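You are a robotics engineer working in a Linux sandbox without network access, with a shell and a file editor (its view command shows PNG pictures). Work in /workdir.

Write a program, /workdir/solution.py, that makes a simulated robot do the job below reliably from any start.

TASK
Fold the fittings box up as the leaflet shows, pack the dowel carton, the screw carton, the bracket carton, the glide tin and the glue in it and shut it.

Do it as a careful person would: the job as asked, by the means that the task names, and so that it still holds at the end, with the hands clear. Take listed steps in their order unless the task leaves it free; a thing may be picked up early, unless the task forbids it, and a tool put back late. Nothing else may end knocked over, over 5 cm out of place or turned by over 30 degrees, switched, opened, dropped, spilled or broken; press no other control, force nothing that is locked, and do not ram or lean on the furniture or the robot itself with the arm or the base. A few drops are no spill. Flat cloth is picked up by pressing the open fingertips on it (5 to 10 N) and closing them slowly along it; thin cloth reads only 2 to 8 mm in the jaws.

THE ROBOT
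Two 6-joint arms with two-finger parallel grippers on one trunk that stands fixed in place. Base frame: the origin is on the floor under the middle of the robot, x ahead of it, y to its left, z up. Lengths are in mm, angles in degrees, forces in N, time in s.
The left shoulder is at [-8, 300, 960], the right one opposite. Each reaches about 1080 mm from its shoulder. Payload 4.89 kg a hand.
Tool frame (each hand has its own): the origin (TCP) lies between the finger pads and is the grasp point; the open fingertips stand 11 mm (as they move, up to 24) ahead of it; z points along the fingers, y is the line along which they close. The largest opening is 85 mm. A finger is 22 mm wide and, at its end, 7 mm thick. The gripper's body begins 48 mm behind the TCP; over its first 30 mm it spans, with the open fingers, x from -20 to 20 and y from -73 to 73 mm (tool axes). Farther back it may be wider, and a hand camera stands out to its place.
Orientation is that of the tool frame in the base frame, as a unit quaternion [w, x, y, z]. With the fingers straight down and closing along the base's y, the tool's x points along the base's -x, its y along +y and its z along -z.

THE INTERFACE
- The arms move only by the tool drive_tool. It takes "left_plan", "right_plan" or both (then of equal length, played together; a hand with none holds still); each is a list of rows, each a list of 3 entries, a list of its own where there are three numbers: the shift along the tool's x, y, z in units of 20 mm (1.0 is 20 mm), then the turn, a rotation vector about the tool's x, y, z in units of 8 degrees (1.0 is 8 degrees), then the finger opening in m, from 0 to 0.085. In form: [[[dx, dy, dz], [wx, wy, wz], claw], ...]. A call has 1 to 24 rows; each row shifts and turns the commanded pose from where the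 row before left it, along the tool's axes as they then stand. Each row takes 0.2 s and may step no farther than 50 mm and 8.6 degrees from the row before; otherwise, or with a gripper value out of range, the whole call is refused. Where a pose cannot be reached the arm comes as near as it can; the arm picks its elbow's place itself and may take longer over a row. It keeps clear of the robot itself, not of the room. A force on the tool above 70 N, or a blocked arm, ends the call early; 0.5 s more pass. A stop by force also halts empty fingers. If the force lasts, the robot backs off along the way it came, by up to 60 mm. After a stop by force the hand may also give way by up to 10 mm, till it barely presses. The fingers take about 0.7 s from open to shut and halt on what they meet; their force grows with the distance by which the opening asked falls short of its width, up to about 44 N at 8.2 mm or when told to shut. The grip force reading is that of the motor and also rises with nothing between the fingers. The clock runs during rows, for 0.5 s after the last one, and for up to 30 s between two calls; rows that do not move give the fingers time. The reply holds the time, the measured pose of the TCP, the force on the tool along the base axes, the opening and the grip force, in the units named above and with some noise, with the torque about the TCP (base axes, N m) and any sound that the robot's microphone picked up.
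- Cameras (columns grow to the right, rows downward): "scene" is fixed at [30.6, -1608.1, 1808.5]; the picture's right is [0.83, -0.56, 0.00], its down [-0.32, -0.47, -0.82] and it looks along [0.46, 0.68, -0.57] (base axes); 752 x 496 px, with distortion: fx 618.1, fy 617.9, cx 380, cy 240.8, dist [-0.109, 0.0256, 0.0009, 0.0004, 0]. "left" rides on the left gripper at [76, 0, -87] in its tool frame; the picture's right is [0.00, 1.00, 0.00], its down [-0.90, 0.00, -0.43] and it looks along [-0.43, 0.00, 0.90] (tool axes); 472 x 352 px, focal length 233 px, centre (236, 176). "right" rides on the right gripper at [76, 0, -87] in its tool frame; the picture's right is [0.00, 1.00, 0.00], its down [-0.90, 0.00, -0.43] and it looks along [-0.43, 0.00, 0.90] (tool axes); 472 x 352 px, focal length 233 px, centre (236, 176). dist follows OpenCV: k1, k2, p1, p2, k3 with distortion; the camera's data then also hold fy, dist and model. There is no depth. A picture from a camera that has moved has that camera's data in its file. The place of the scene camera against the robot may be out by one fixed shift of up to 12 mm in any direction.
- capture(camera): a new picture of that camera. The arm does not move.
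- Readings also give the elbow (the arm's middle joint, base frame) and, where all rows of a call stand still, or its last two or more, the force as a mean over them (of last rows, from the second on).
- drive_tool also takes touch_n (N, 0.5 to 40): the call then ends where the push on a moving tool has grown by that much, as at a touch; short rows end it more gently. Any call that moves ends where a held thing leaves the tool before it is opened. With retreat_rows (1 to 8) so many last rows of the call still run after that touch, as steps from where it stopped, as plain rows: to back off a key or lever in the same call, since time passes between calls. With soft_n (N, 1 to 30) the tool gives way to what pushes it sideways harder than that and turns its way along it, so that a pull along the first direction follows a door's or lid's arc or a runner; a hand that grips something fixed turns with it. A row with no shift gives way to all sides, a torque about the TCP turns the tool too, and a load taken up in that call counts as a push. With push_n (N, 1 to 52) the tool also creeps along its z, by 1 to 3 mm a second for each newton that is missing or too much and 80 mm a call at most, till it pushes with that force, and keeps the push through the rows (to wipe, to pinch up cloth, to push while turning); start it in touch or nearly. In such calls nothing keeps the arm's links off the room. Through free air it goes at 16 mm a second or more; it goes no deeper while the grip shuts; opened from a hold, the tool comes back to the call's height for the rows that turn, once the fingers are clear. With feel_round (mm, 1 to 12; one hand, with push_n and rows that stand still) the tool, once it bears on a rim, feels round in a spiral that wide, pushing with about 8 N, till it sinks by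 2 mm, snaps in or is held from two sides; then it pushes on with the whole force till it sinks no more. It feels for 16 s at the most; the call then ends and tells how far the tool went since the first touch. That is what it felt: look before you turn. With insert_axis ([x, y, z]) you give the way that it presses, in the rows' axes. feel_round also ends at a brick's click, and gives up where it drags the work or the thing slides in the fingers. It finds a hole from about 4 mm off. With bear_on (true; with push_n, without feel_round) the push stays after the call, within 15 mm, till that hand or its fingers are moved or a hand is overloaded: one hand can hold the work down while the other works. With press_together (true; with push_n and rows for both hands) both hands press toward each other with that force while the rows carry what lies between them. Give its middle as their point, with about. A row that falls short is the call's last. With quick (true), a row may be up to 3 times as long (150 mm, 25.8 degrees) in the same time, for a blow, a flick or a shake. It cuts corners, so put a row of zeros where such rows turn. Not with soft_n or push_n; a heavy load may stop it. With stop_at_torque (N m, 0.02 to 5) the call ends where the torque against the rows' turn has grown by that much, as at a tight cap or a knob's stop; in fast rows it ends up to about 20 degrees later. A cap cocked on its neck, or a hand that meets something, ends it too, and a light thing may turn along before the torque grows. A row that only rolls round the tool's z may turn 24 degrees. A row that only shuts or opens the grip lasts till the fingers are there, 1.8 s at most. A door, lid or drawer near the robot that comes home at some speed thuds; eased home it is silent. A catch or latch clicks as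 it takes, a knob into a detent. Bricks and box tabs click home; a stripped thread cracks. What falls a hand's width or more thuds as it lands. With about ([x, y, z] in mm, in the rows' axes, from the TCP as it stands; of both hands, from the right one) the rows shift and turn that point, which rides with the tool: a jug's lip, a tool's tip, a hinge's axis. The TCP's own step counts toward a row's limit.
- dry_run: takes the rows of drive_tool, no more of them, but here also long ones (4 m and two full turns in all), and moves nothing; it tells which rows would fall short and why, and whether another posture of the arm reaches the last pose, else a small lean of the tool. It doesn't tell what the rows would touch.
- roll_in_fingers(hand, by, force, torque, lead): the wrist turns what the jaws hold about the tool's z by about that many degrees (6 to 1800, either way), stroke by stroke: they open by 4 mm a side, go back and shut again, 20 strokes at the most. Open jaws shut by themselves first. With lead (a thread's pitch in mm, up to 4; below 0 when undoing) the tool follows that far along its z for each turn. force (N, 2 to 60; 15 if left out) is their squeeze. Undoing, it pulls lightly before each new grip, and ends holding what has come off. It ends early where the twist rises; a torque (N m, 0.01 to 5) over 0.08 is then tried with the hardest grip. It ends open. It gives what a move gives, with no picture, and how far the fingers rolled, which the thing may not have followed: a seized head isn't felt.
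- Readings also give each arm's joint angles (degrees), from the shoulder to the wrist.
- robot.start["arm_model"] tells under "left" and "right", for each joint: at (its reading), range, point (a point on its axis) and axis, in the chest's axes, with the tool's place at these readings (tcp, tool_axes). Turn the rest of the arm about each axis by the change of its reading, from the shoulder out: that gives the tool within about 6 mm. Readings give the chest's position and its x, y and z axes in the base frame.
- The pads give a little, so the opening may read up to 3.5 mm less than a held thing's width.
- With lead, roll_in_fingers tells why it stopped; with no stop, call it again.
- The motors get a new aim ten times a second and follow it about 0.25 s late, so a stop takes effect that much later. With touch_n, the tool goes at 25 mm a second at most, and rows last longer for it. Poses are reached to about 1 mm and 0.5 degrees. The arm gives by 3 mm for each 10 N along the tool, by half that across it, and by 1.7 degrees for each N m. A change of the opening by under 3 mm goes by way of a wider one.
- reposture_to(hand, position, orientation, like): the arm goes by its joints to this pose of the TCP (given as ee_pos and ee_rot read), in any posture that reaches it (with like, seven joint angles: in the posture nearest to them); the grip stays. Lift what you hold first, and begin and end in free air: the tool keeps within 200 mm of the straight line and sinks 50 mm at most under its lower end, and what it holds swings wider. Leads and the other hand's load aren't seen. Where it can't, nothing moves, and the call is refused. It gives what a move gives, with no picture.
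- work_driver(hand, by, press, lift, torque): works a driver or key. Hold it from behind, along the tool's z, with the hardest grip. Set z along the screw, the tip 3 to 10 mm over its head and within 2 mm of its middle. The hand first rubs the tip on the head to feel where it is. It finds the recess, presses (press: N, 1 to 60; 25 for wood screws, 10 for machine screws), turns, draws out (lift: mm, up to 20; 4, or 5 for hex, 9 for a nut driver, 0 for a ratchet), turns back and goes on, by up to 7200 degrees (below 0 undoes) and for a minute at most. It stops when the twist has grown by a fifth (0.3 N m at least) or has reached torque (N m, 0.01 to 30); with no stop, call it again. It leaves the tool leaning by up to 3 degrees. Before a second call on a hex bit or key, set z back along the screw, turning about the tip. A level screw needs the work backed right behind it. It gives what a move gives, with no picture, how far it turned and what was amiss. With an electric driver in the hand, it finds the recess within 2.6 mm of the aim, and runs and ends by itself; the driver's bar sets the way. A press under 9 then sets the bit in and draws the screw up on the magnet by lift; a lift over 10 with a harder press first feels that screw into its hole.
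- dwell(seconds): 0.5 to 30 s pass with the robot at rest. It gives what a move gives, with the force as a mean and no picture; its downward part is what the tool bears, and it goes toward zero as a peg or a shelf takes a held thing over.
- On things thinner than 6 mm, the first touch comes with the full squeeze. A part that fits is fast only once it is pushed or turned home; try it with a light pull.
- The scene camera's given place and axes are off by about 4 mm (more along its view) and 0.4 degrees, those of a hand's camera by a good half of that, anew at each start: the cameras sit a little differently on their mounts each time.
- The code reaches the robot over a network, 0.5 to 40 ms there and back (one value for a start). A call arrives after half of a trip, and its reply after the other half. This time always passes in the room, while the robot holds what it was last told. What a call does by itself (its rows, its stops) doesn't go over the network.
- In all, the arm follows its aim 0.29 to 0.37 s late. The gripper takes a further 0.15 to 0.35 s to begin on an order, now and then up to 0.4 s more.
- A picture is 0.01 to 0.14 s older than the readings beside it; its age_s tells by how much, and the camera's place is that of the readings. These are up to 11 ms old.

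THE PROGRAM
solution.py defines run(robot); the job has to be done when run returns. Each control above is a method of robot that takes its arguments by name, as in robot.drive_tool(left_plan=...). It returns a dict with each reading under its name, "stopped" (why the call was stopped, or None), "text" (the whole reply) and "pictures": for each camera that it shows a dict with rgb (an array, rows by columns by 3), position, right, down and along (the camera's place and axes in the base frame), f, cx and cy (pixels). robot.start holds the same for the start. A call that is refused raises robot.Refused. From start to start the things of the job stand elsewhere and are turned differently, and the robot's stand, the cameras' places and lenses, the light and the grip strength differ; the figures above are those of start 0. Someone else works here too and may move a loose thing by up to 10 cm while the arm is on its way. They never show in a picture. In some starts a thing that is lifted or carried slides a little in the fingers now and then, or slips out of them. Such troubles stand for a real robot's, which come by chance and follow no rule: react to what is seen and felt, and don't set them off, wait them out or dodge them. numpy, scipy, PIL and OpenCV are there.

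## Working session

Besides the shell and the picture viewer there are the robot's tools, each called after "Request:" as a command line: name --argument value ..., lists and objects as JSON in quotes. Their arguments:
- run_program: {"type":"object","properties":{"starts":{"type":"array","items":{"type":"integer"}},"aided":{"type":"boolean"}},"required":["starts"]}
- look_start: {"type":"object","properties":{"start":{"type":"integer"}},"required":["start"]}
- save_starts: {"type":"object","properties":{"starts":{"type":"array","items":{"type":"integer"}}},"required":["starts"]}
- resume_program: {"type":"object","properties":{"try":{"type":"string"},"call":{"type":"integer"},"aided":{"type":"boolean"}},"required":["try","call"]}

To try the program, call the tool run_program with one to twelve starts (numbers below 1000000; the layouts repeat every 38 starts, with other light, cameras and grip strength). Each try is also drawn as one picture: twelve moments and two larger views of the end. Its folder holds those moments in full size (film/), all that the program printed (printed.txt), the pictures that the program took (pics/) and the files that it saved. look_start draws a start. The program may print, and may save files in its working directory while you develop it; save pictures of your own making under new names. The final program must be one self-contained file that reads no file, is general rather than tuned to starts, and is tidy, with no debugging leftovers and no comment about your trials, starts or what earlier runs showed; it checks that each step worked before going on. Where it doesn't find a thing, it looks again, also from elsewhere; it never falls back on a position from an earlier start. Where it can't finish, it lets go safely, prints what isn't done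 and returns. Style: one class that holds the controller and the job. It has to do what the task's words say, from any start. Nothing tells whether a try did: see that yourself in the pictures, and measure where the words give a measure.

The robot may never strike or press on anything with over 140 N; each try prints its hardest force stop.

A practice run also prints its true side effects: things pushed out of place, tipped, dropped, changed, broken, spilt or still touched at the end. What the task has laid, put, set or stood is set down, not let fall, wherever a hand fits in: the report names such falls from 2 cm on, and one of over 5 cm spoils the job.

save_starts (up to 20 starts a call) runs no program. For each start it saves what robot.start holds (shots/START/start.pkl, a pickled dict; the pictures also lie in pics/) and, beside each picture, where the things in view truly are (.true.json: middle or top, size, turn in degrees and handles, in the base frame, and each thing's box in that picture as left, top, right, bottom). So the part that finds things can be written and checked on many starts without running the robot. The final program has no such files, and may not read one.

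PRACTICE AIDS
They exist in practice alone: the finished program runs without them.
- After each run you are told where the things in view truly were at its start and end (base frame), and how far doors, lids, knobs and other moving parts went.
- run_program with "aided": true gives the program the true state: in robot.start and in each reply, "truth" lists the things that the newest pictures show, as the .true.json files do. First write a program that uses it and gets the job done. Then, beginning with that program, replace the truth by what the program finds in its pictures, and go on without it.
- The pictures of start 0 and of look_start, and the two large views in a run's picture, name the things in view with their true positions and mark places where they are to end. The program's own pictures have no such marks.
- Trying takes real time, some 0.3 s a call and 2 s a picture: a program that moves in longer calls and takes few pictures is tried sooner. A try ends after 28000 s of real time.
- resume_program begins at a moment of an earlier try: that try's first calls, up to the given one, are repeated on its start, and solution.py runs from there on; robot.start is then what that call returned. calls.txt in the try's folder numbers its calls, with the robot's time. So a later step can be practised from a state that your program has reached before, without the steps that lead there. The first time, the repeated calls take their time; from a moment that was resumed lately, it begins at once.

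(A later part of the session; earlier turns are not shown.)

View /workdir/v/sc6.png

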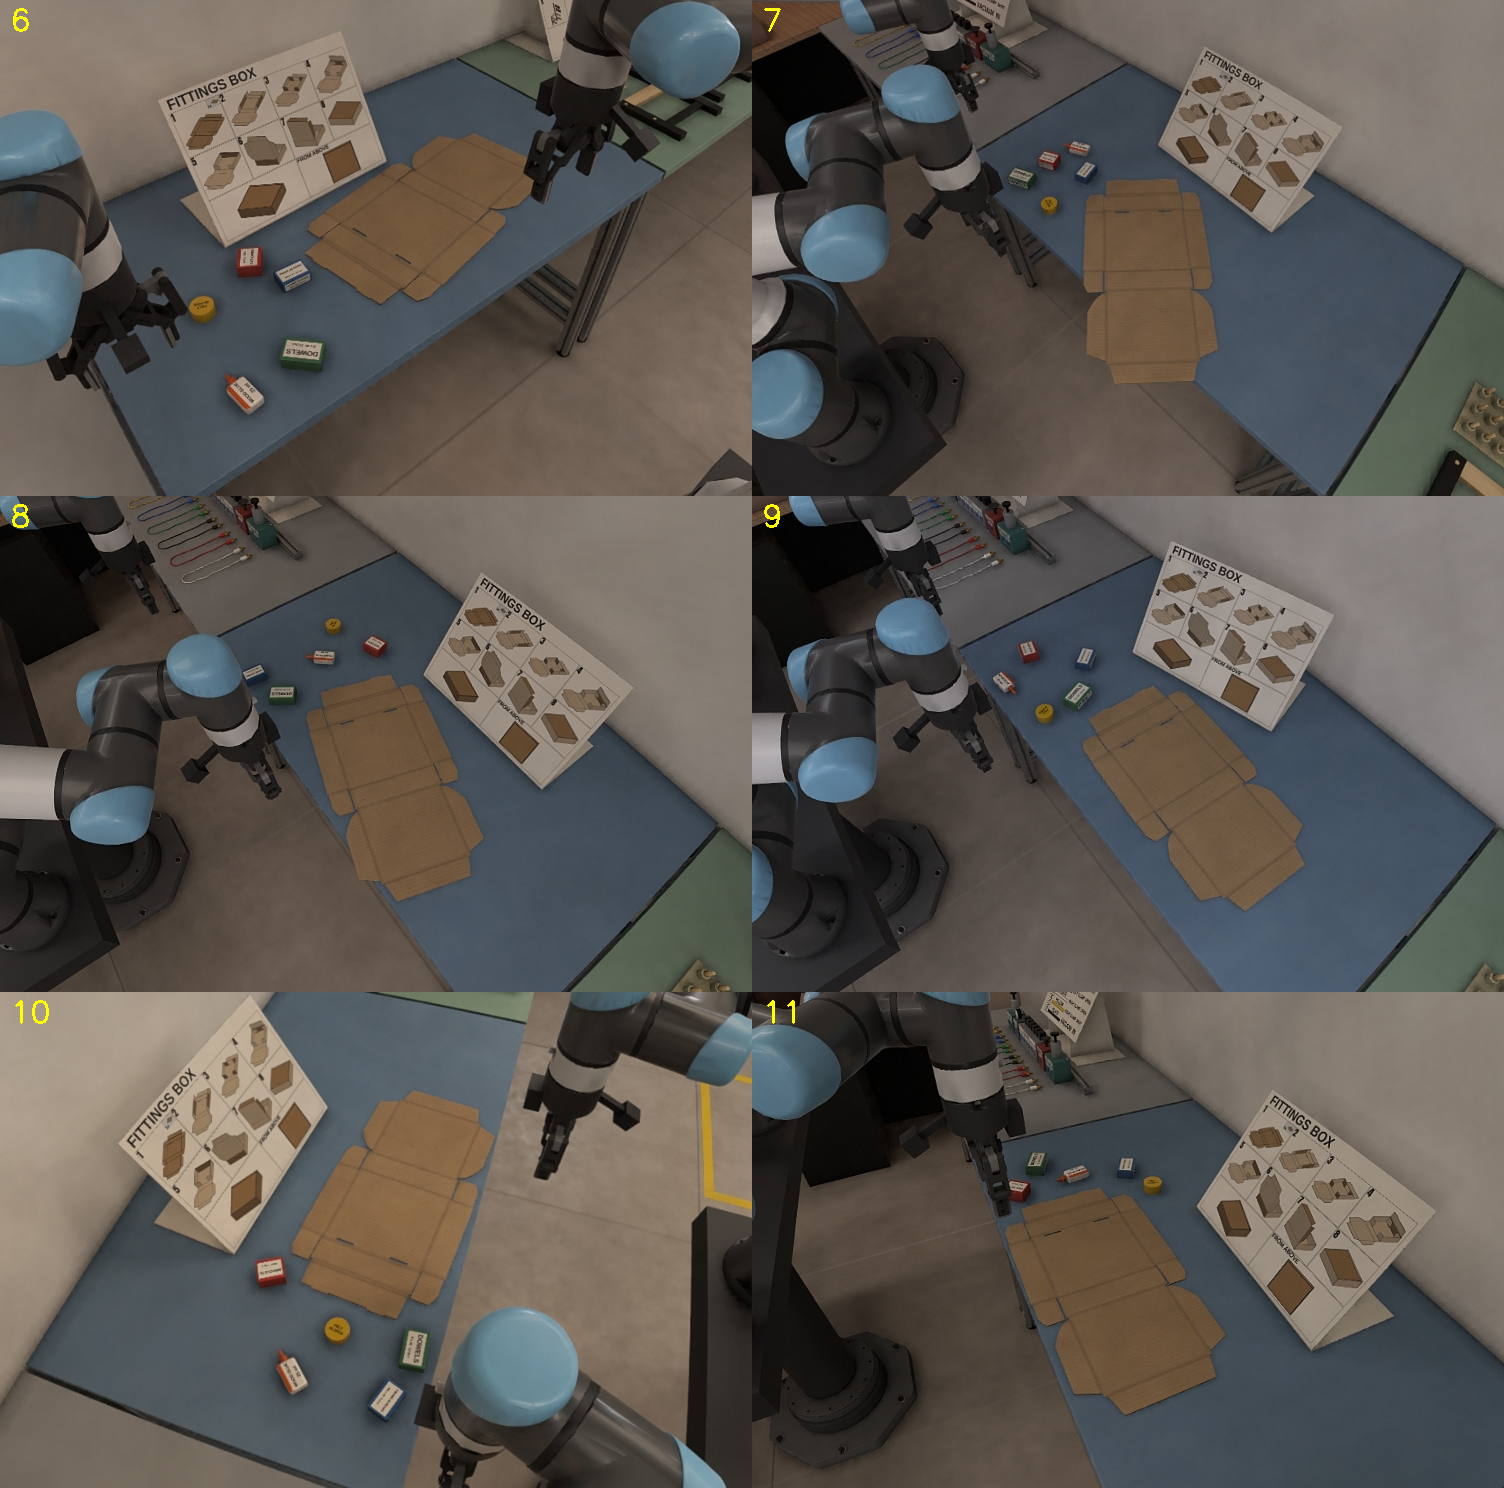

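```bash
cd /workdir; cat > geo.py <<'E'
import numpy as np, cv2, pickle, json
from scipy.spatial.transform import Rotation as Rot
def load(i): return pickle.load(open(f'/workdir/shots/{i}/start.pkl','rb'))
def truth(i):
    al={}
    for c in ['scene','left','right']:
        for x in json.load(open(f'/workdir/shots/{i}/pics/000_{c}.true.json'))['things']: al[x['name']]=x
    return al
def cam(path):
    d=json.load(open(path+'.json')); d={k:(np.array(v) if isinstance(v,list) else v) for k,v in d.items()}
    d['rgb']=cv2.imread(path+'.png')[:,:,::-1].copy(); return d
def project(p,P):
    P=np.asarray(P,float); d=P-p['position']
    z=d@p['along']; x=d@p['right']/z; y=d@p['down']/z
    if 'dist' in p:
        k1,k2,p1,p2,k3=p['dist']; r=x*x+y*y; g=1+k1*r+k2*r*r+k3*r**3
        x,y=x*g+2*p1*x*y+p2*(r+2*x*x), y*g+p1*(r+2*y*y)+2*p2*x*y
    return np.stack([p['cx']+p['f']*x,p['cy']+p.get('fy',p['f'])*y],-1)
def ray(p,uv):
    uv=np.asarray(uv,float).reshape(-1,1,2)
    K=np.array([[p['f'],0,p['cx']],[0,p.get('fy',p['f']),p['cy']],[0,0,1]])
    n=cv2.undistortPoints(uv,K,np.array(p.get('dist',np.zeros(5)),float)).reshape(-1,2)
    return n[:,:1]*p['right']+n[:,1:]*p['down']+p['along']
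def onz(p,uv,z):
    r=ray(p,uv); return p['position']+r*((z-p['position'][2])/r[:,2:])
def warp(p,o,ex,ey,w,h):
    u,v=np.meshgrid(np.arange(w),np.arange(h))
    P=np.asarray(o)+u[...,None]*np.asarray(ex)+v[...,None]*np.asarray(ey)
    m=project(p,P).astype(np.float32)
    return cv2.remap(p['rgb'],m[...,0],m[...,1],cv2.INTER_CUBIC)
E
python3 -c "
from geo import *
p=load(0)['pictures']['scene']
print(onz(p,[[394,211],[481,277],[528,256],[482,478],[686,336],[405,153],[232,215]],740))
p=load(6)['pictures']['scene']
print(onz(p,[[225,246],[387,160],[181,205]],740))
ims=[]
for i in range(38):
    p=load(i)['pictures']['scene']
    im=warp(p,[1350,200,740],[0,-4,0],[-4,0,0],330,220)[:,:,::-1].copy()
    cv2.putText(im,str(i),(10,30),0,1,(0,255,255),2)
    ims.append(im)
ims+= [ims[0]*0]*2
cv2.imwrite('v/top.png',np.vstack([np.hstack(ims[j*5:j*5+5]) for j in range(8)]))
"

```

```text
[[ 1034.31019804  -219.69011369   740.        ]
 [ 1033.69113106  -642.06289512   740.        ]
 [ 1216.22522129  -645.91395311   740.        ]
 [  602.46787346 -1128.09617052   740.        ]
 [ 1303.13333793 -1124.10023232   740.        ]
 [ 1312.48612297    98.79288191   740.        ]
 [  585.93566313    58.52322335   740.        ]]
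[[1001.32159289 -217.46686814  740.        ]
 [1017.80625604 -635.63948963  740.        ]
 [1169.49783314 -201.99505548  740.        ]]
```

View /workdir/v/top.png

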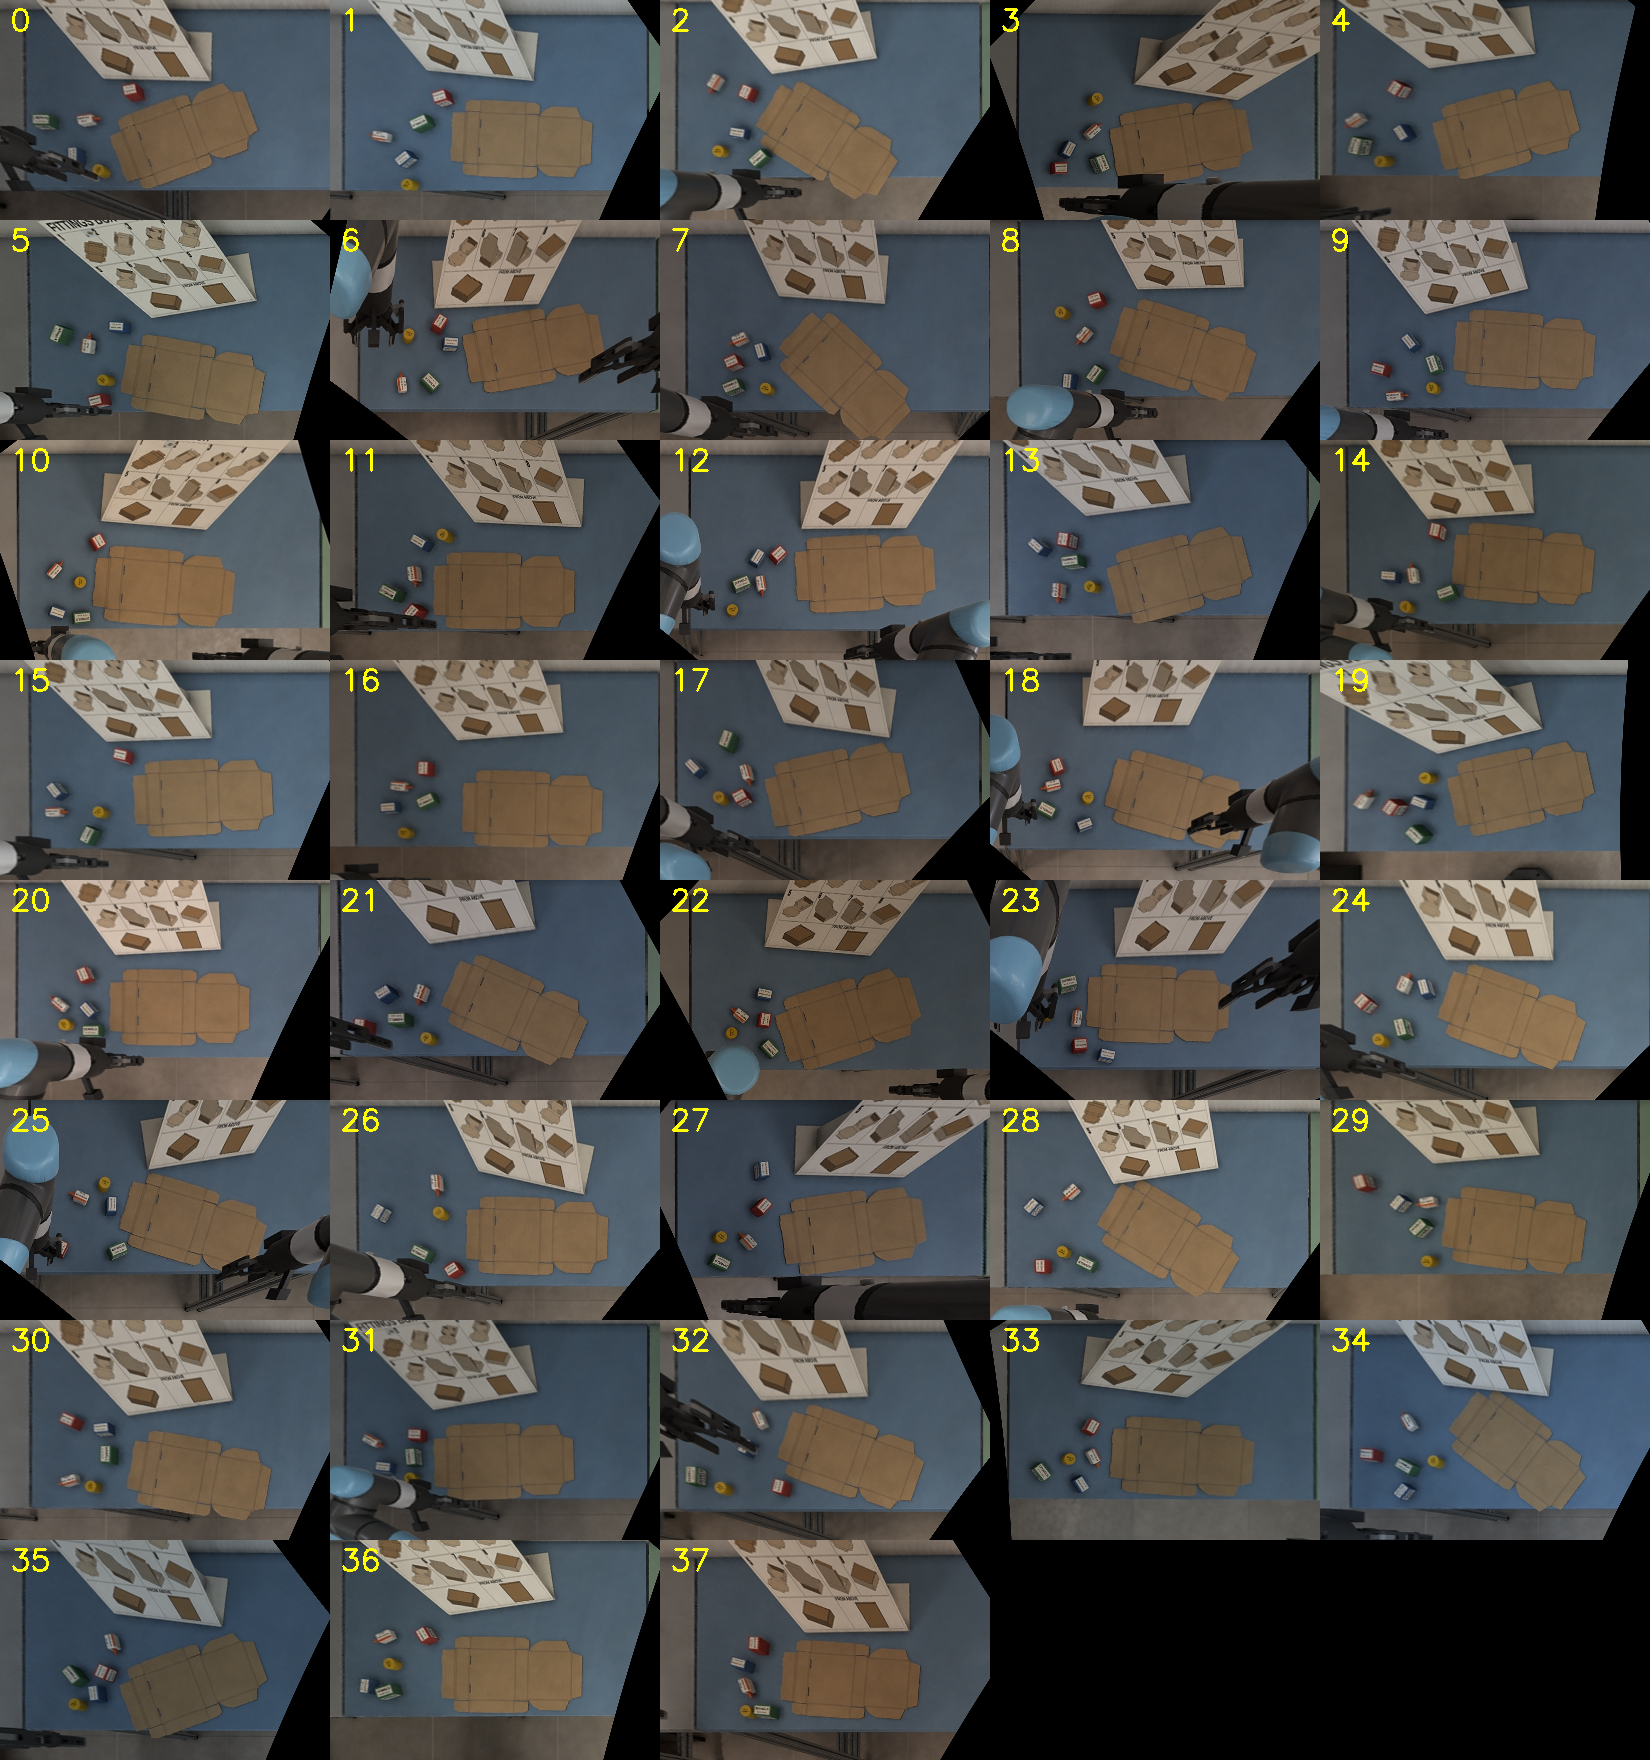

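```bash
cd /workdir; cat > base.py <<'E'
import numpy as np, cv2
from scipy.spatial.transform import Rotation as Rot

def unit(v):
    v=np.asarray(v,float); return v/np.linalg.norm(v)
def frame(z,y):
    z=unit(z); y=np.asarray(y,float); y=unit(y-z*(y@z)); return np.column_stack([np.cross(y,z),y,z])
def rot(axis,deg): return Rot.from_rotvec(unit(axis)*np.radians(deg)).as_matrix()

class Base:
    def __init__(s,robot):
        s.robot=robot; s.r=robot.start
        s.cmd={h:s.pose(h) for h in ('left','right')}
        s.claw={h:min(0.085,s.r[h+'_grip_width']/1000) for h in ('left','right')}
    def pose(s,h):
        q=s.r[h+'_ee_rot']
        return np.array(s.r[h+'_ee_pos'],float),Rot.from_quat([q[1],q[2],q[3],q[0]]).as_matrix()
    def rows(s,h,way,step=40,turn=8):
        p,R=s.cmd[h]; out=[]
        for (p1,R1,c) in way:
            p1=np.asarray(p1,float); rv=Rot.from_matrix(R.T@R1).as_rotvec()
            n=int(max(1,np.ceil(np.linalg.norm(p1-p)/step),np.ceil(np.degrees(np.linalg.norm(rv))/turn)))
            d=(p1-p)/n
            for i in range(n):
                out.append([(R.T@d/20).tolist(),(np.degrees(rv)/n/8).tolist(),c])
                R=R@Rot.from_rotvec(rv/n).as_matrix()
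            p=p1
        s.cmd[h]=(p,R)
        return out
    def go(s,h,p,R=None,c=None,step=40,turn=8,**kw):
        if R is None: R=s.cmd[h][1]
        if c is not None: s.claw[h]=c/1000
        rows=s.rows(h,[(p,R,s.claw[h])],step,turn)
        for i in range(0,len(rows),24):
            s.r=s.robot.drive_tool(**{h+'_plan':rows[i:i+24]},**kw)
            if s.r['stopped']:
                print('stopped',s.r['stopped']); s.cmd[h]=s.pose(h); break
        return s.r
    def look(s,h,eye,target,right):
        a=unit(np.array(target,float)-eye); y=np.array(right,float); y=unit(y-a*(a@y)); d=np.cross(a,y)
        C=np.column_stack([y,d,a]); T=np.column_stack([[0,1,0],[-.903,0,-.4296],[-.4296,0,.903]])
        R=Rot.from_matrix(C@T.T).as_matrix()
        s.go(h,np.array(eye)-R@[76,0,-87],R)
        return s.robot.capture(camera=h)
E
cat > solution.py <<'E'
import sys,os
print(os.getcwd(), os.listdir('.'))
sys.path.insert(0,'/workdir')
from base import *
def run(robot):
    b=Base(robot)
    h='right'
    b.go(h,[600,-470,1050])
    print(b.r['text']); print(b.r.keys(), b.r['pictures'].keys())
    b.look(h,[600,-470,1130],[780,-470,740],[0,1,0])
    b.look(h,[820,-430,1080],[1130,-430,890],[0,1,0])
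    for y in (-320,-430,-540):
        b.look(h,[930,y,1040],[1130,y,910],[0,1,0])
    b.look(h,[700,-470,1050],[780,-470,740],[0,1,0])
    b.look(h,[700,-380,930],[750,-380,740],[0,1,0])
    b.look(h,[750,-560,930],[800,-560,740],[0,1,0])
    b.look(h,[800,-720,930],[850,-720,740],[0,1,0])
    print(b.r['text'])
E
```

```text
(no output)
```

Request:
run_program --starts '[0]' --aided true

```text
start 0: the program ran to its end; ended at 19 s after 19 calls; force stops 0; side effects: none; picture: runs/003_start0/film.png
truly, at the start (base frame, mm): fittings box middle [774.0, -469.0, 741.0], turned -160.0 degrees; dowel carton middle [845.0, -17.0, 753.0], turned -91.0 degrees; fittings box inside top [775.0, -471.0, 743.0], turned -160.0 degrees; screw carton middle [711.0, -134.0, 752.0], turned -179.0 degrees; bracket carton middle [957.0, -361.0, 754.0], turned 101.0 degrees; glide tin middle [653.0, -230.0, 751.0], turned -30.0 degrees; glue middle [855.0, -185.0, 750.0], turned -80.0 degrees; fittings box right side middle [655.0, -513.0, 741.0], turned to 0.0 degrees (shut 90.0, open 0.0); fittings box right front ear middle [615.0, -402.0, 741.0], turned to -0.0 degrees (shut 90.0, open 0.0); fittings box right back ear middle [695.0, -622.0, 741.0], turned to 0.0 degrees (shut 90.0, open 0.0); fittings box front wall middle [734.0, -360.0, 741.0], turned to -0.0 degrees (shut 90.0, open 0.0); fittings box wall top middle [725.0, -333.0, 741.0], turned to -0.0 degrees (shut 90.0, open 0.0); fittings box inner wall middle [715.0, -307.0, 741.0], turned to -0.0 degrees (shut 90.0, open 0.0); fittings box right lid wing middle [744.0, -727.0, 741.0], turned to 0.0 degrees (shut 90.0, open 0.0)
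truly, at the end (base frame, mm): fittings box middle [774.0, -469.0, 741.0], turned -160.0 degrees; dowel carton middle [845.0, -17.0, 753.0], turned -91.0 degrees; fittings box inside top [775.0, -471.0, 743.0], turned -160.0 degrees; screw carton middle [711.0, -134.0, 752.0], turned -179.0 degrees; glide tin middle [653.0, -230.0, 751.0], turned -30.0 degrees; glue middle [855.0, -185.0, 750.0], turned -80.0 degrees; fittings box lid middle [852.0, -684.0, 741.0], turned to 0.0 degrees (shut 90.0, open 0.0); fittings box lid flap middle [889.0, -784.0, 741.0], turned to 0.0 degrees (shut 90.0, open 0.0); fittings box right lid wing middle [744.0, -727.0, 741.0], turned to 0.0 degrees (shut 90.0, open 0.0); fittings box left lid wing middle [963.0, -647.0, 741.0], turned to 0.0 degrees (shut 90.0, open 0.0); fittings box back wall middle [814.0, -579.0, 741.0], turned to -0.0 degrees (shut 90.0, open 0.0); fittings box right back ear middle [695.0, -622.0, 741.0], turned to 0.0 degrees (shut 90.0, open 0.0); fittings box left back ear middle [933.0, -535.0, 741.0], turned to 0.0 degrees (shut 90.0, open 0.0); fittings box right side middle [655.0, -513.0, 741.0], turned to 0.0 degrees (shut 90.0, open 0.0); fittings box left side middle [893.0, -426.0, 741.0], turned to 0.0 degrees (shut 90.0, open 0.0); box leaflet middle [1112.0, -441.0, 873.0], turned -91.0 degrees
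truly, parts that move: fittings box right side turns from 90 (shut) to 0 (open) degrees: 0 at the start, 0 to 0 on the way, 0 at the end; fittings box right front ear turns from 90 (shut) to 0 (open) degrees: -0 at the start, -0 to -0 on the way, -0 at the end; fittings box right back ear turns from 90 (shut) to 0 (open) degrees: 0 at the start, 0 to 0 on the way, 0 at the end; fittings box front wall turns from 90 (shut) to 0 (open) degrees: -0 at the start, -0 to -0 on the way, -0 at the end; fittings box wall top turns from 90 (shut) to 0 (open) degrees: -0 at the start, -0 to -0 on the way, -0 at the end; fittings box inner wall turns from 90 (shut) to 0 (open) degrees: -0 at the start, -0 to -0 on the way, -0 at the end; fittings box right lid wing turns from 90 (shut) to 0 (open) degrees: 0 at the start, 0 to 0 on the way, 0 at the end; fittings box back wall turns from 90 (shut) to 0 (open) degrees: -0 at the start, -0 to -0 on the way, -0 at the end
/workdir/runs/003_start0 ['.link', 'solution.py', 'printed.txt', 'pics']
time: 1.7
left_ee_pos: [560.3, -18.7, 1056.6]
left_ee_rot: [0.0, 0.0, 1.0, 0.0]
left_wrist_force: [0.2, -0.2, -0.6]
left_torque: [0.02, 0.01, -0.03]
left_grip_width: 85.0
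left_grasp_force: 0.1
left_joint angles: [29.6, 22.6, 0.0, 75.2, 97.9, 90.0, 29.6]
left_elbow: [199.1, 333.1, 1351.7]
right_ee_pos: [599.8, -468.6, 1049.7]
right_ee_rot: [0.0, 0.0, 1.0, 0.0]
right_wrist_force: [1.0, -0.3, 0.2]
right_torque: [0.01, 0.06, 0.04]
right_grip_width: 85.2
right_grasp_force: 0.1
right_joint angles: [-19.4, 5.9, 0.0, 97.5, 103.4, 90.0, -19.4]
right_elbow: [104.4, -429.4, 1382.3]
right joints allow a turn about the tool's z of: [190.0, -150.0]
chest position: [-0.1, 0.0, 960.1]
chest axes: [[1.0, 0.0001, 0.0], [-0.0001, 1.0, 0.0], [0.0, 0.0, 1.0]]
dict_keys(['stopped', 'text', 'time', 'left_ee_pos', 'left_ee_rot', 'left_wrist_force', 'left_torque', 'left_grip_width', 'left_grasp_force', 'left_joint angles', 'left_elbow', 'right_ee_pos', 'right_ee_rot', 'right_wrist_force', 'right_torque', 'right_grip_width', 'right_grasp_force', 'right_joint angles', 'right_elbow', "right joints allow a turn about the tool's z of", 'chest position', 'chest axes', 'truth', 'pictures']) dict_keys([])
time: 19.1
left_ee_pos: [560.1, -18.8, 1056.8]
left_ee_rot: [0.0, 0.0, 1.0, 0.0]
left_wrist_force: [-0.2, -0.6, -1.3]
left_torque: [0.03, -0.01, 0.0]
left_grip_width: 85.0
left_grasp_force: 0.1
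left_joint angles: [29.7, 22.6, 0.0, 75.2, 97.8, 90.0, 29.6]
left_elbow: [198.4, 333.7, 1348.7]
right_ee_pos: [857.1, -720.0, 831.3]
right_ee_rot: [-0.094, 0.0, 0.996, -0.001]
right_wrist_force: [0.4, -0.4, -0.6]
right_torque: [-0.06, 0.02, 0.04]
right_grip_width: 85.2
right_grasp_force: 0.2
right_joint angles: [-28.2, 68.2, 0.0, 26.5, 85.2, 95.2, -27.8]
right_elbow: [410.6, -602.1, 1118.1]
right joints allow a turn about the tool's z of: [200.0, -140.0]
chest position: [-0.1, 0.0, 960.1]
chest axes: [[1.0, -0.0001, 0.0], [0.0001, 1.0, 0.0], [0.0, 0.0, 1.0]]
```

```bash
cd /workdir; ls -R runs/003_start0 | head -70; cat runs/003_start0/calls.txt; python3 -c "
import cv2,glob,numpy as np
f=sorted(glob.glob('runs/003_start0/pics/*right.png')); print(f)
im=[cv2.resize(cv2.imread(x),None,fx=2,fy=2,interpolation=cv2.INTER_CUBIC) for x in f]
im=im[-9:]
cv2.imwrite('v/a.png',np.vstack([np.hstack(im[1:3]),np.hstack(im[3:5])]))
cv2.imwrite('v/b.png',np.vstack([np.hstack(im[5:7]),np.hstack(im[7:9])]))
"
```

```text
runs/003_start0:
calls.txt
film
film.png
pics
printed.txt
solution.py

runs/003_start0/film:
00_0s.png
01_0s.png
02_5s.png
03_5s.png
04_5s.png
05_10s.png
06_10s.png
07_17s.png
08_17s.png
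09_17s.png
10_19s.png
11_19s.png

runs/003_start0/pics:
000_left.json
000_left.png
000_right.json
000_right.png
000_scene.json
000_scene.png
003_right.json
003_right.png
005_right.json
005_right.png
008_right.json
008_right.png
010_right.json
010_right.png
013_right.json
013_right.png
015_right.json
015_right.png
017_right.json
017_right.png
020_right.json
020_right.png
022_right.json
022_right.png
1 1.7 s drive_tool
2 2.8 s drive_tool
3 2.9 s capture
4 5.0 s drive_tool
5 5.0 s capture
6 6.8 s drive_tool
7 6.8 s capture
8 9.1 s drive_tool
9 9.1 s capture
10 10.4 s drive_tool
11 10.5 s capture
12 13.8 s drive_tool
13 13.8 s capture
14 15.3 s drive_tool
15 15.4 s capture
16 17.1 s drive_tool
17 17.2 s capture
18 19.1 s drive_tool
19 19.2 s capture
['runs/003_start0/pics/000_right.png', 'runs/003_start0/pics/003_right.png', 'runs/003_start0/pics/005_right.png', 'runs/003_start0/pics/008_right.png', 'runs/003_start0/pics/010_right.png', 'runs/003_start0/pics/013_right.png', 'runs/003_start0/pics/015_right.png', 'runs/003_start0/pics/017_right.png', 'runs/003_start0/pics/020_right.png', 'runs/003_start0/pics/022_right.png']
```

View /workdir/v/a.png

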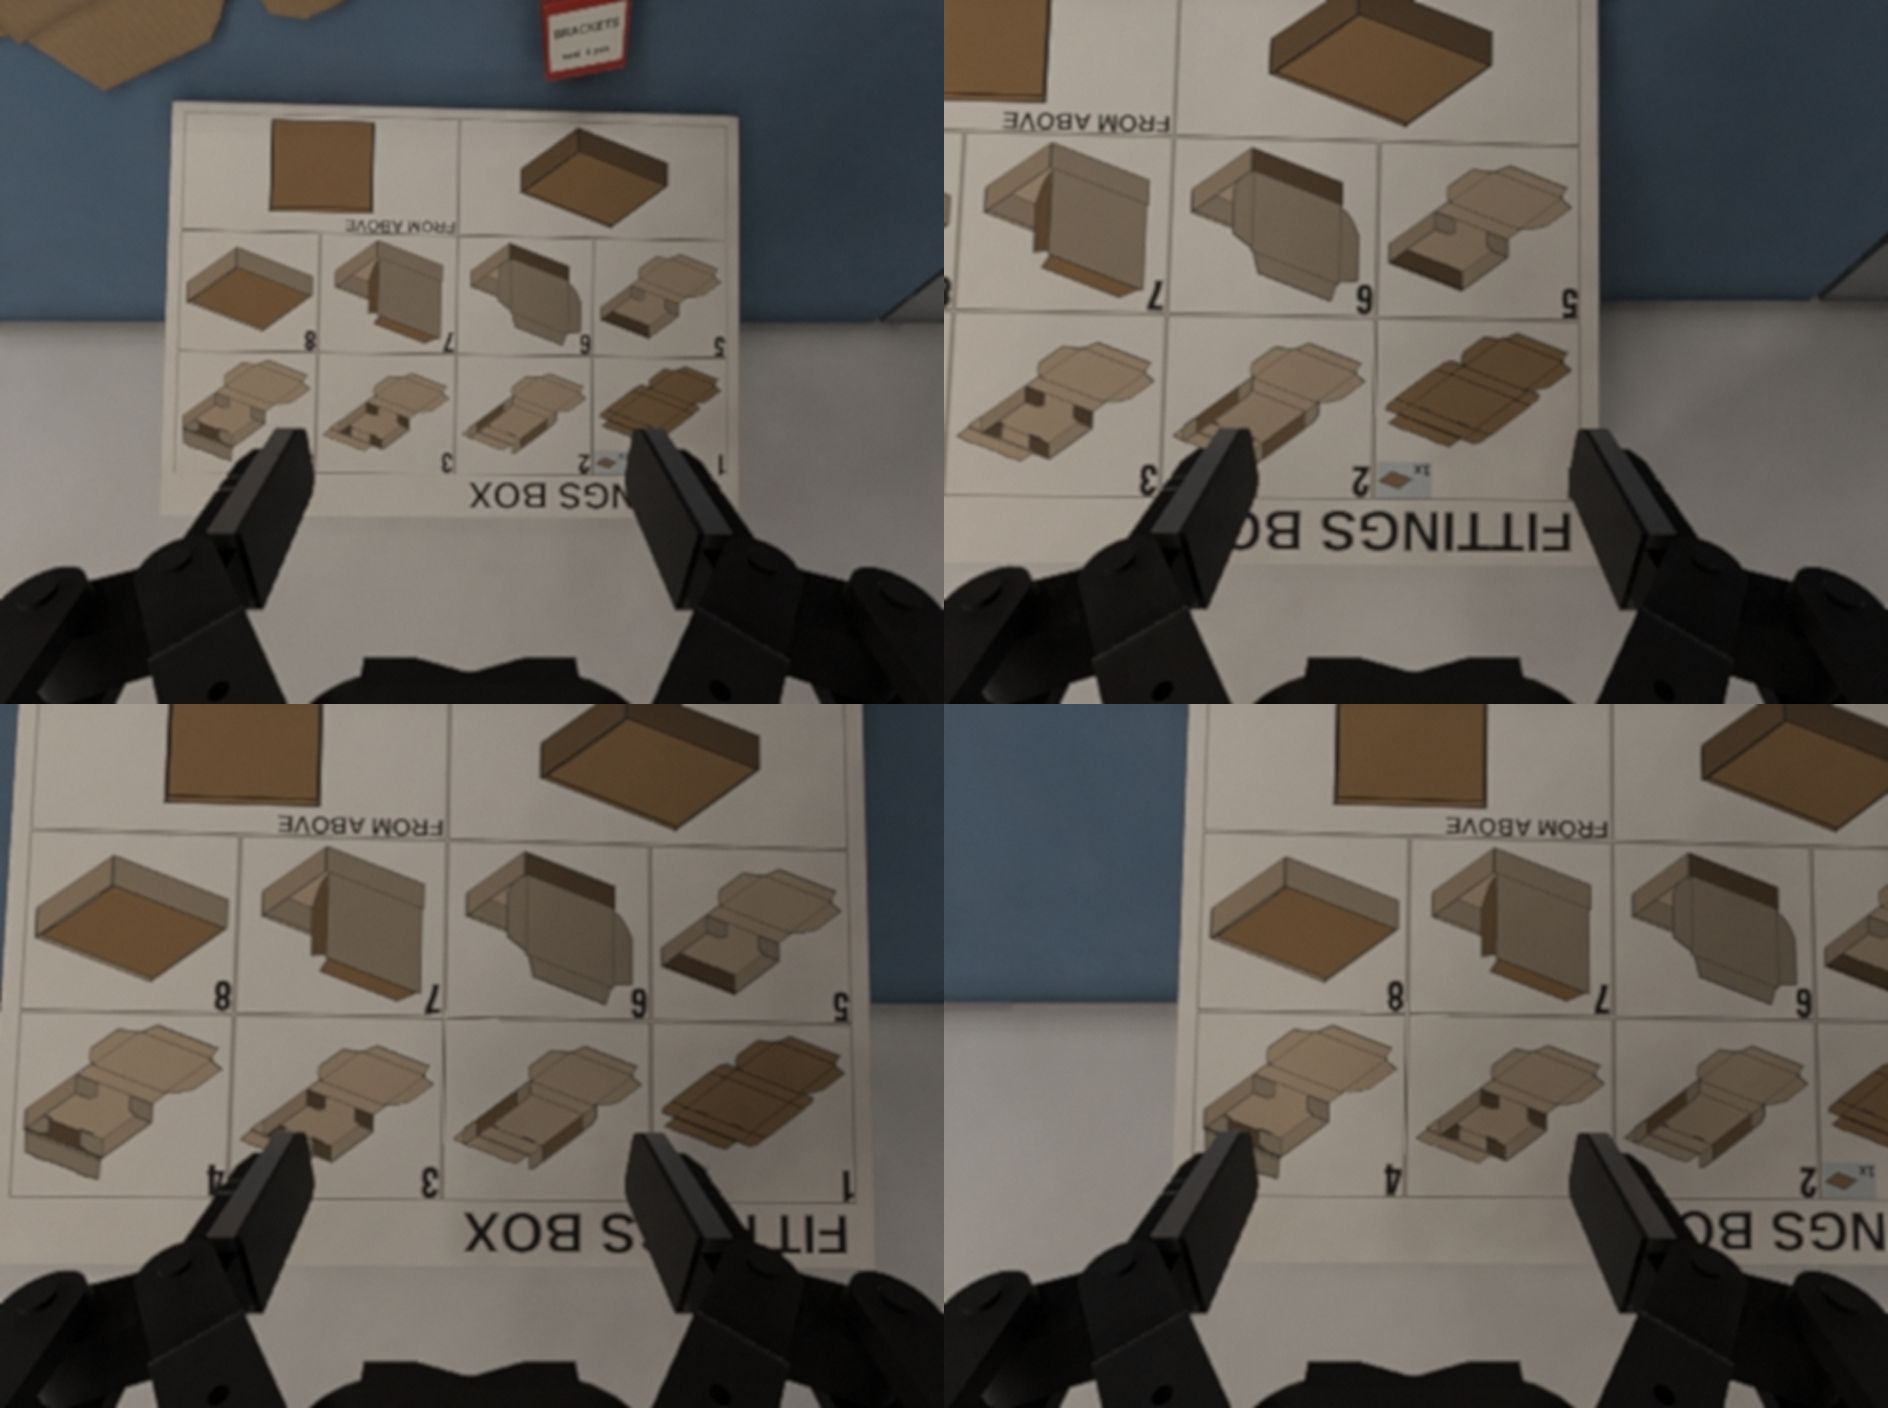

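View /workdir/v/b.png

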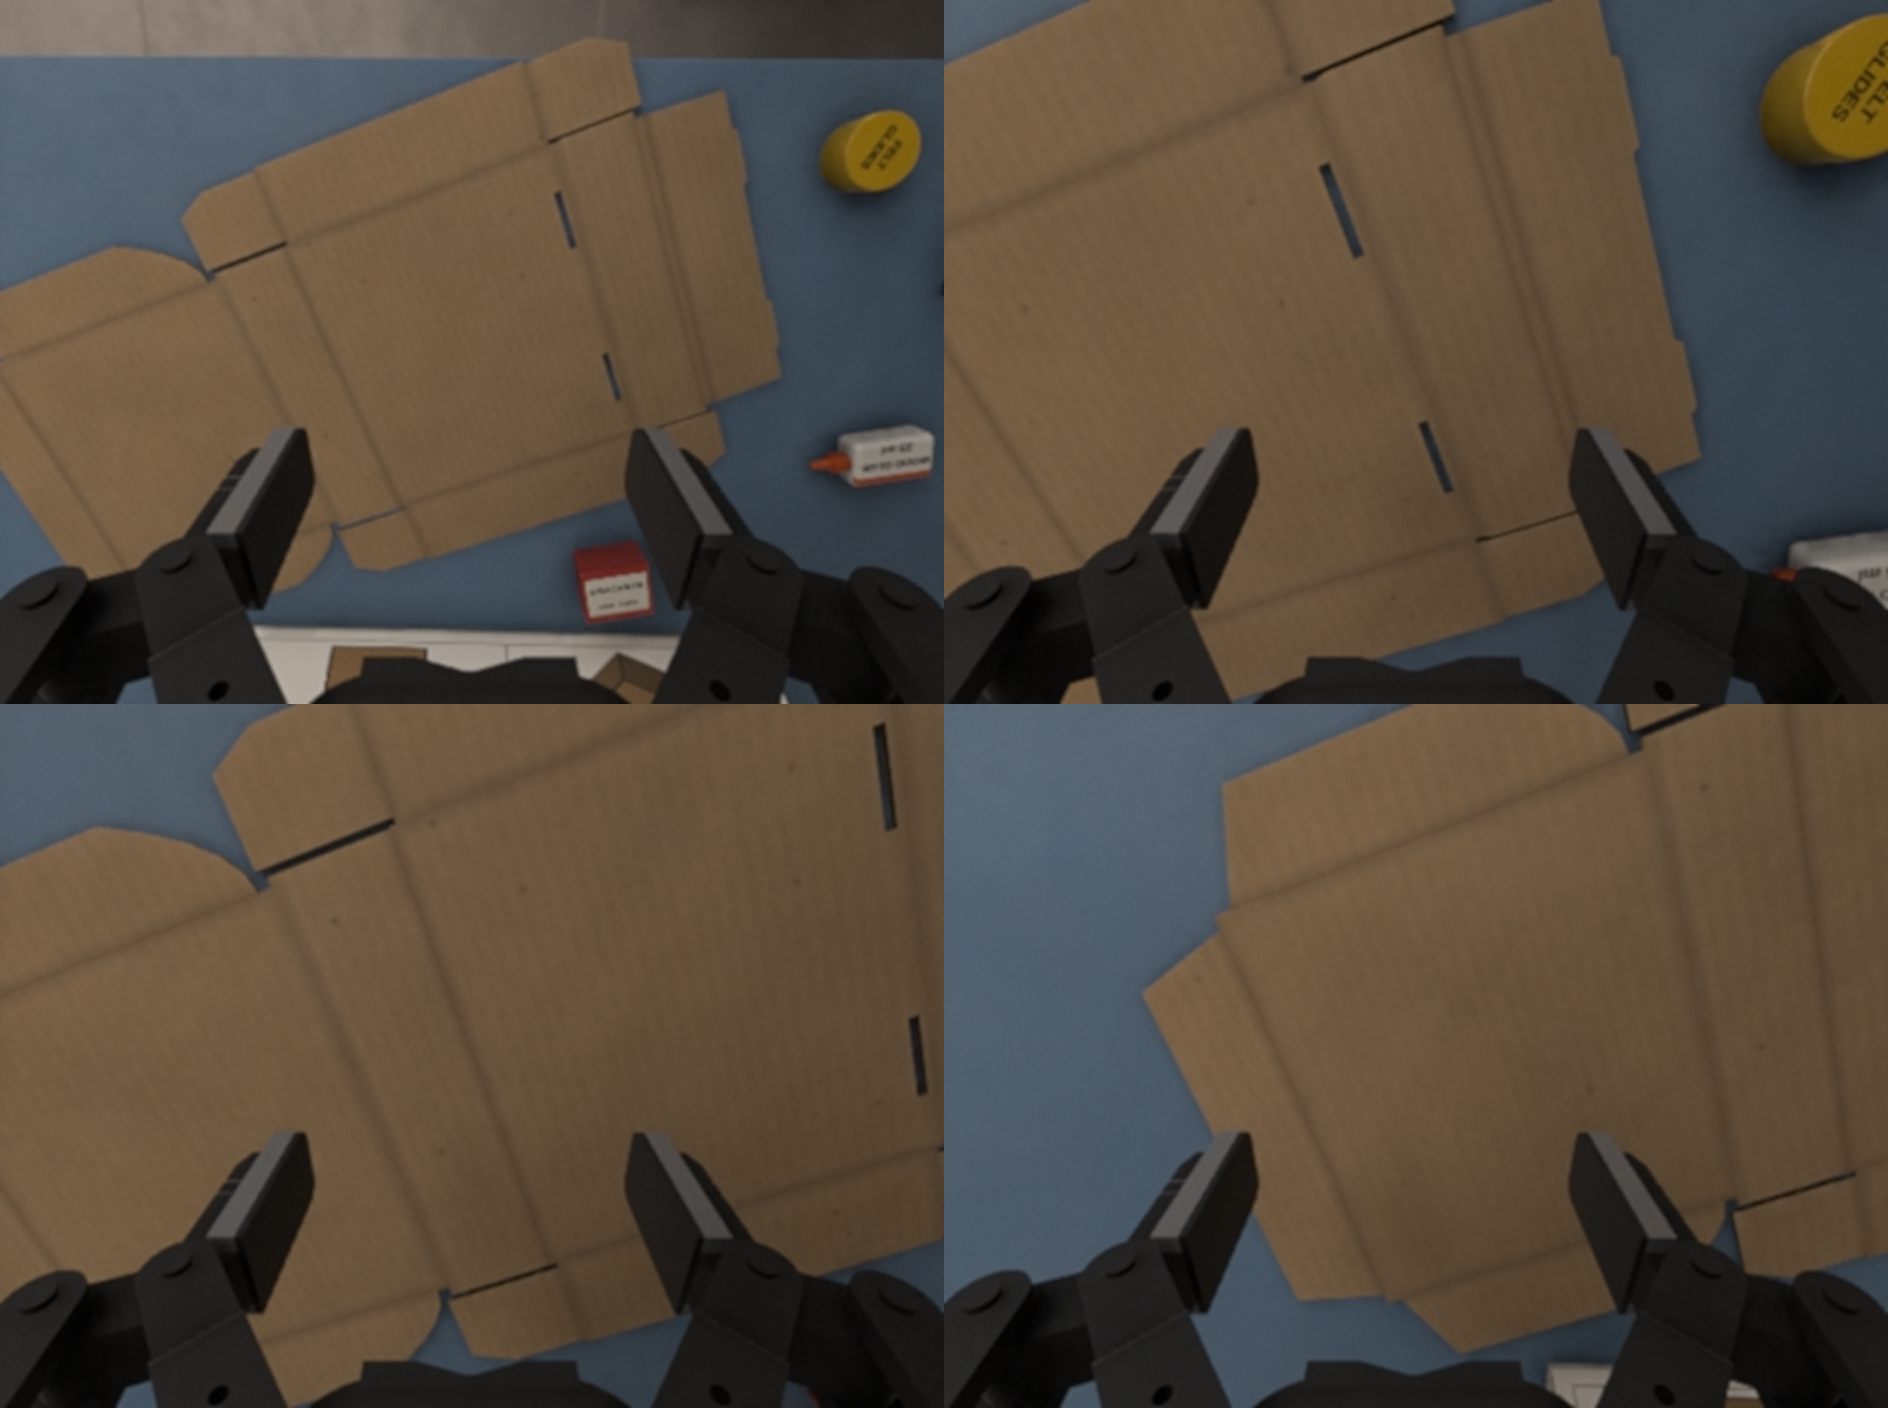

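```bash
cd /workdir; python3 -c "
from geo import *
a=cv2.imread('runs/003_start0/pics/010_right.png')[::-1,::-1]
a=a[100:300,20:472]
a=cv2.resize(a,None,fx=3.6,fy=3.6,interpolation=cv2.INTER_LANCZOS4)
a=np.clip((a.astype(float)-15)*1.7,0,255).astype(np.uint8)
cv2.imwrite('v/a.png',a)
yaw=np.radians(-160.1); ex=np.array([np.cos(yaw),np.sin(yaw),0]); ey=np.array([-np.sin(yaw),np.cos(yaw),0]); c=np.array([774.4,-469.2,743])
out=[]
for n in ['015','017','020','022']:
    p=cam(f'runs/003_start0/pics/{n}_right')
    s=2.5
    im=warp(p,c-220*ey-170*ex,ey/s,ex/s,int(600*s),int(340*s))
    out.append(im)
im=out[0].copy()
im[:,:int(220*s)]=out[1][:,:int(220*s)]
im[:,int(220*s):int(370*s)]=out[2][:,int(220*s):int(370*s)]
im[:,int(370*s):]=out[3][:,int(370*s):]
im=np.clip(im[:,:,::-1]*1.6,0,255).astype(np.uint8)
for y in range(-200,380,20):
    cv2.line(im,(int((y+220)*s),0),(int((y+220)*s),12),(0,255,255)); cv2.putText(im,str(y),(int((y+220)*s)-12,24),0,.4,(0,255,255))
for x in range(-160,170,20):
    cv2.line(im,(0,int((x+170)*s)),(12,int((x+170)*s)),(0,255,255)); cv2.putText(im,str(x),(14,int((x+170)*s)+4),0,.4,(0,255,255))
cv2.imwrite('v/b.png',im)
"
```

```text
(no output)
```

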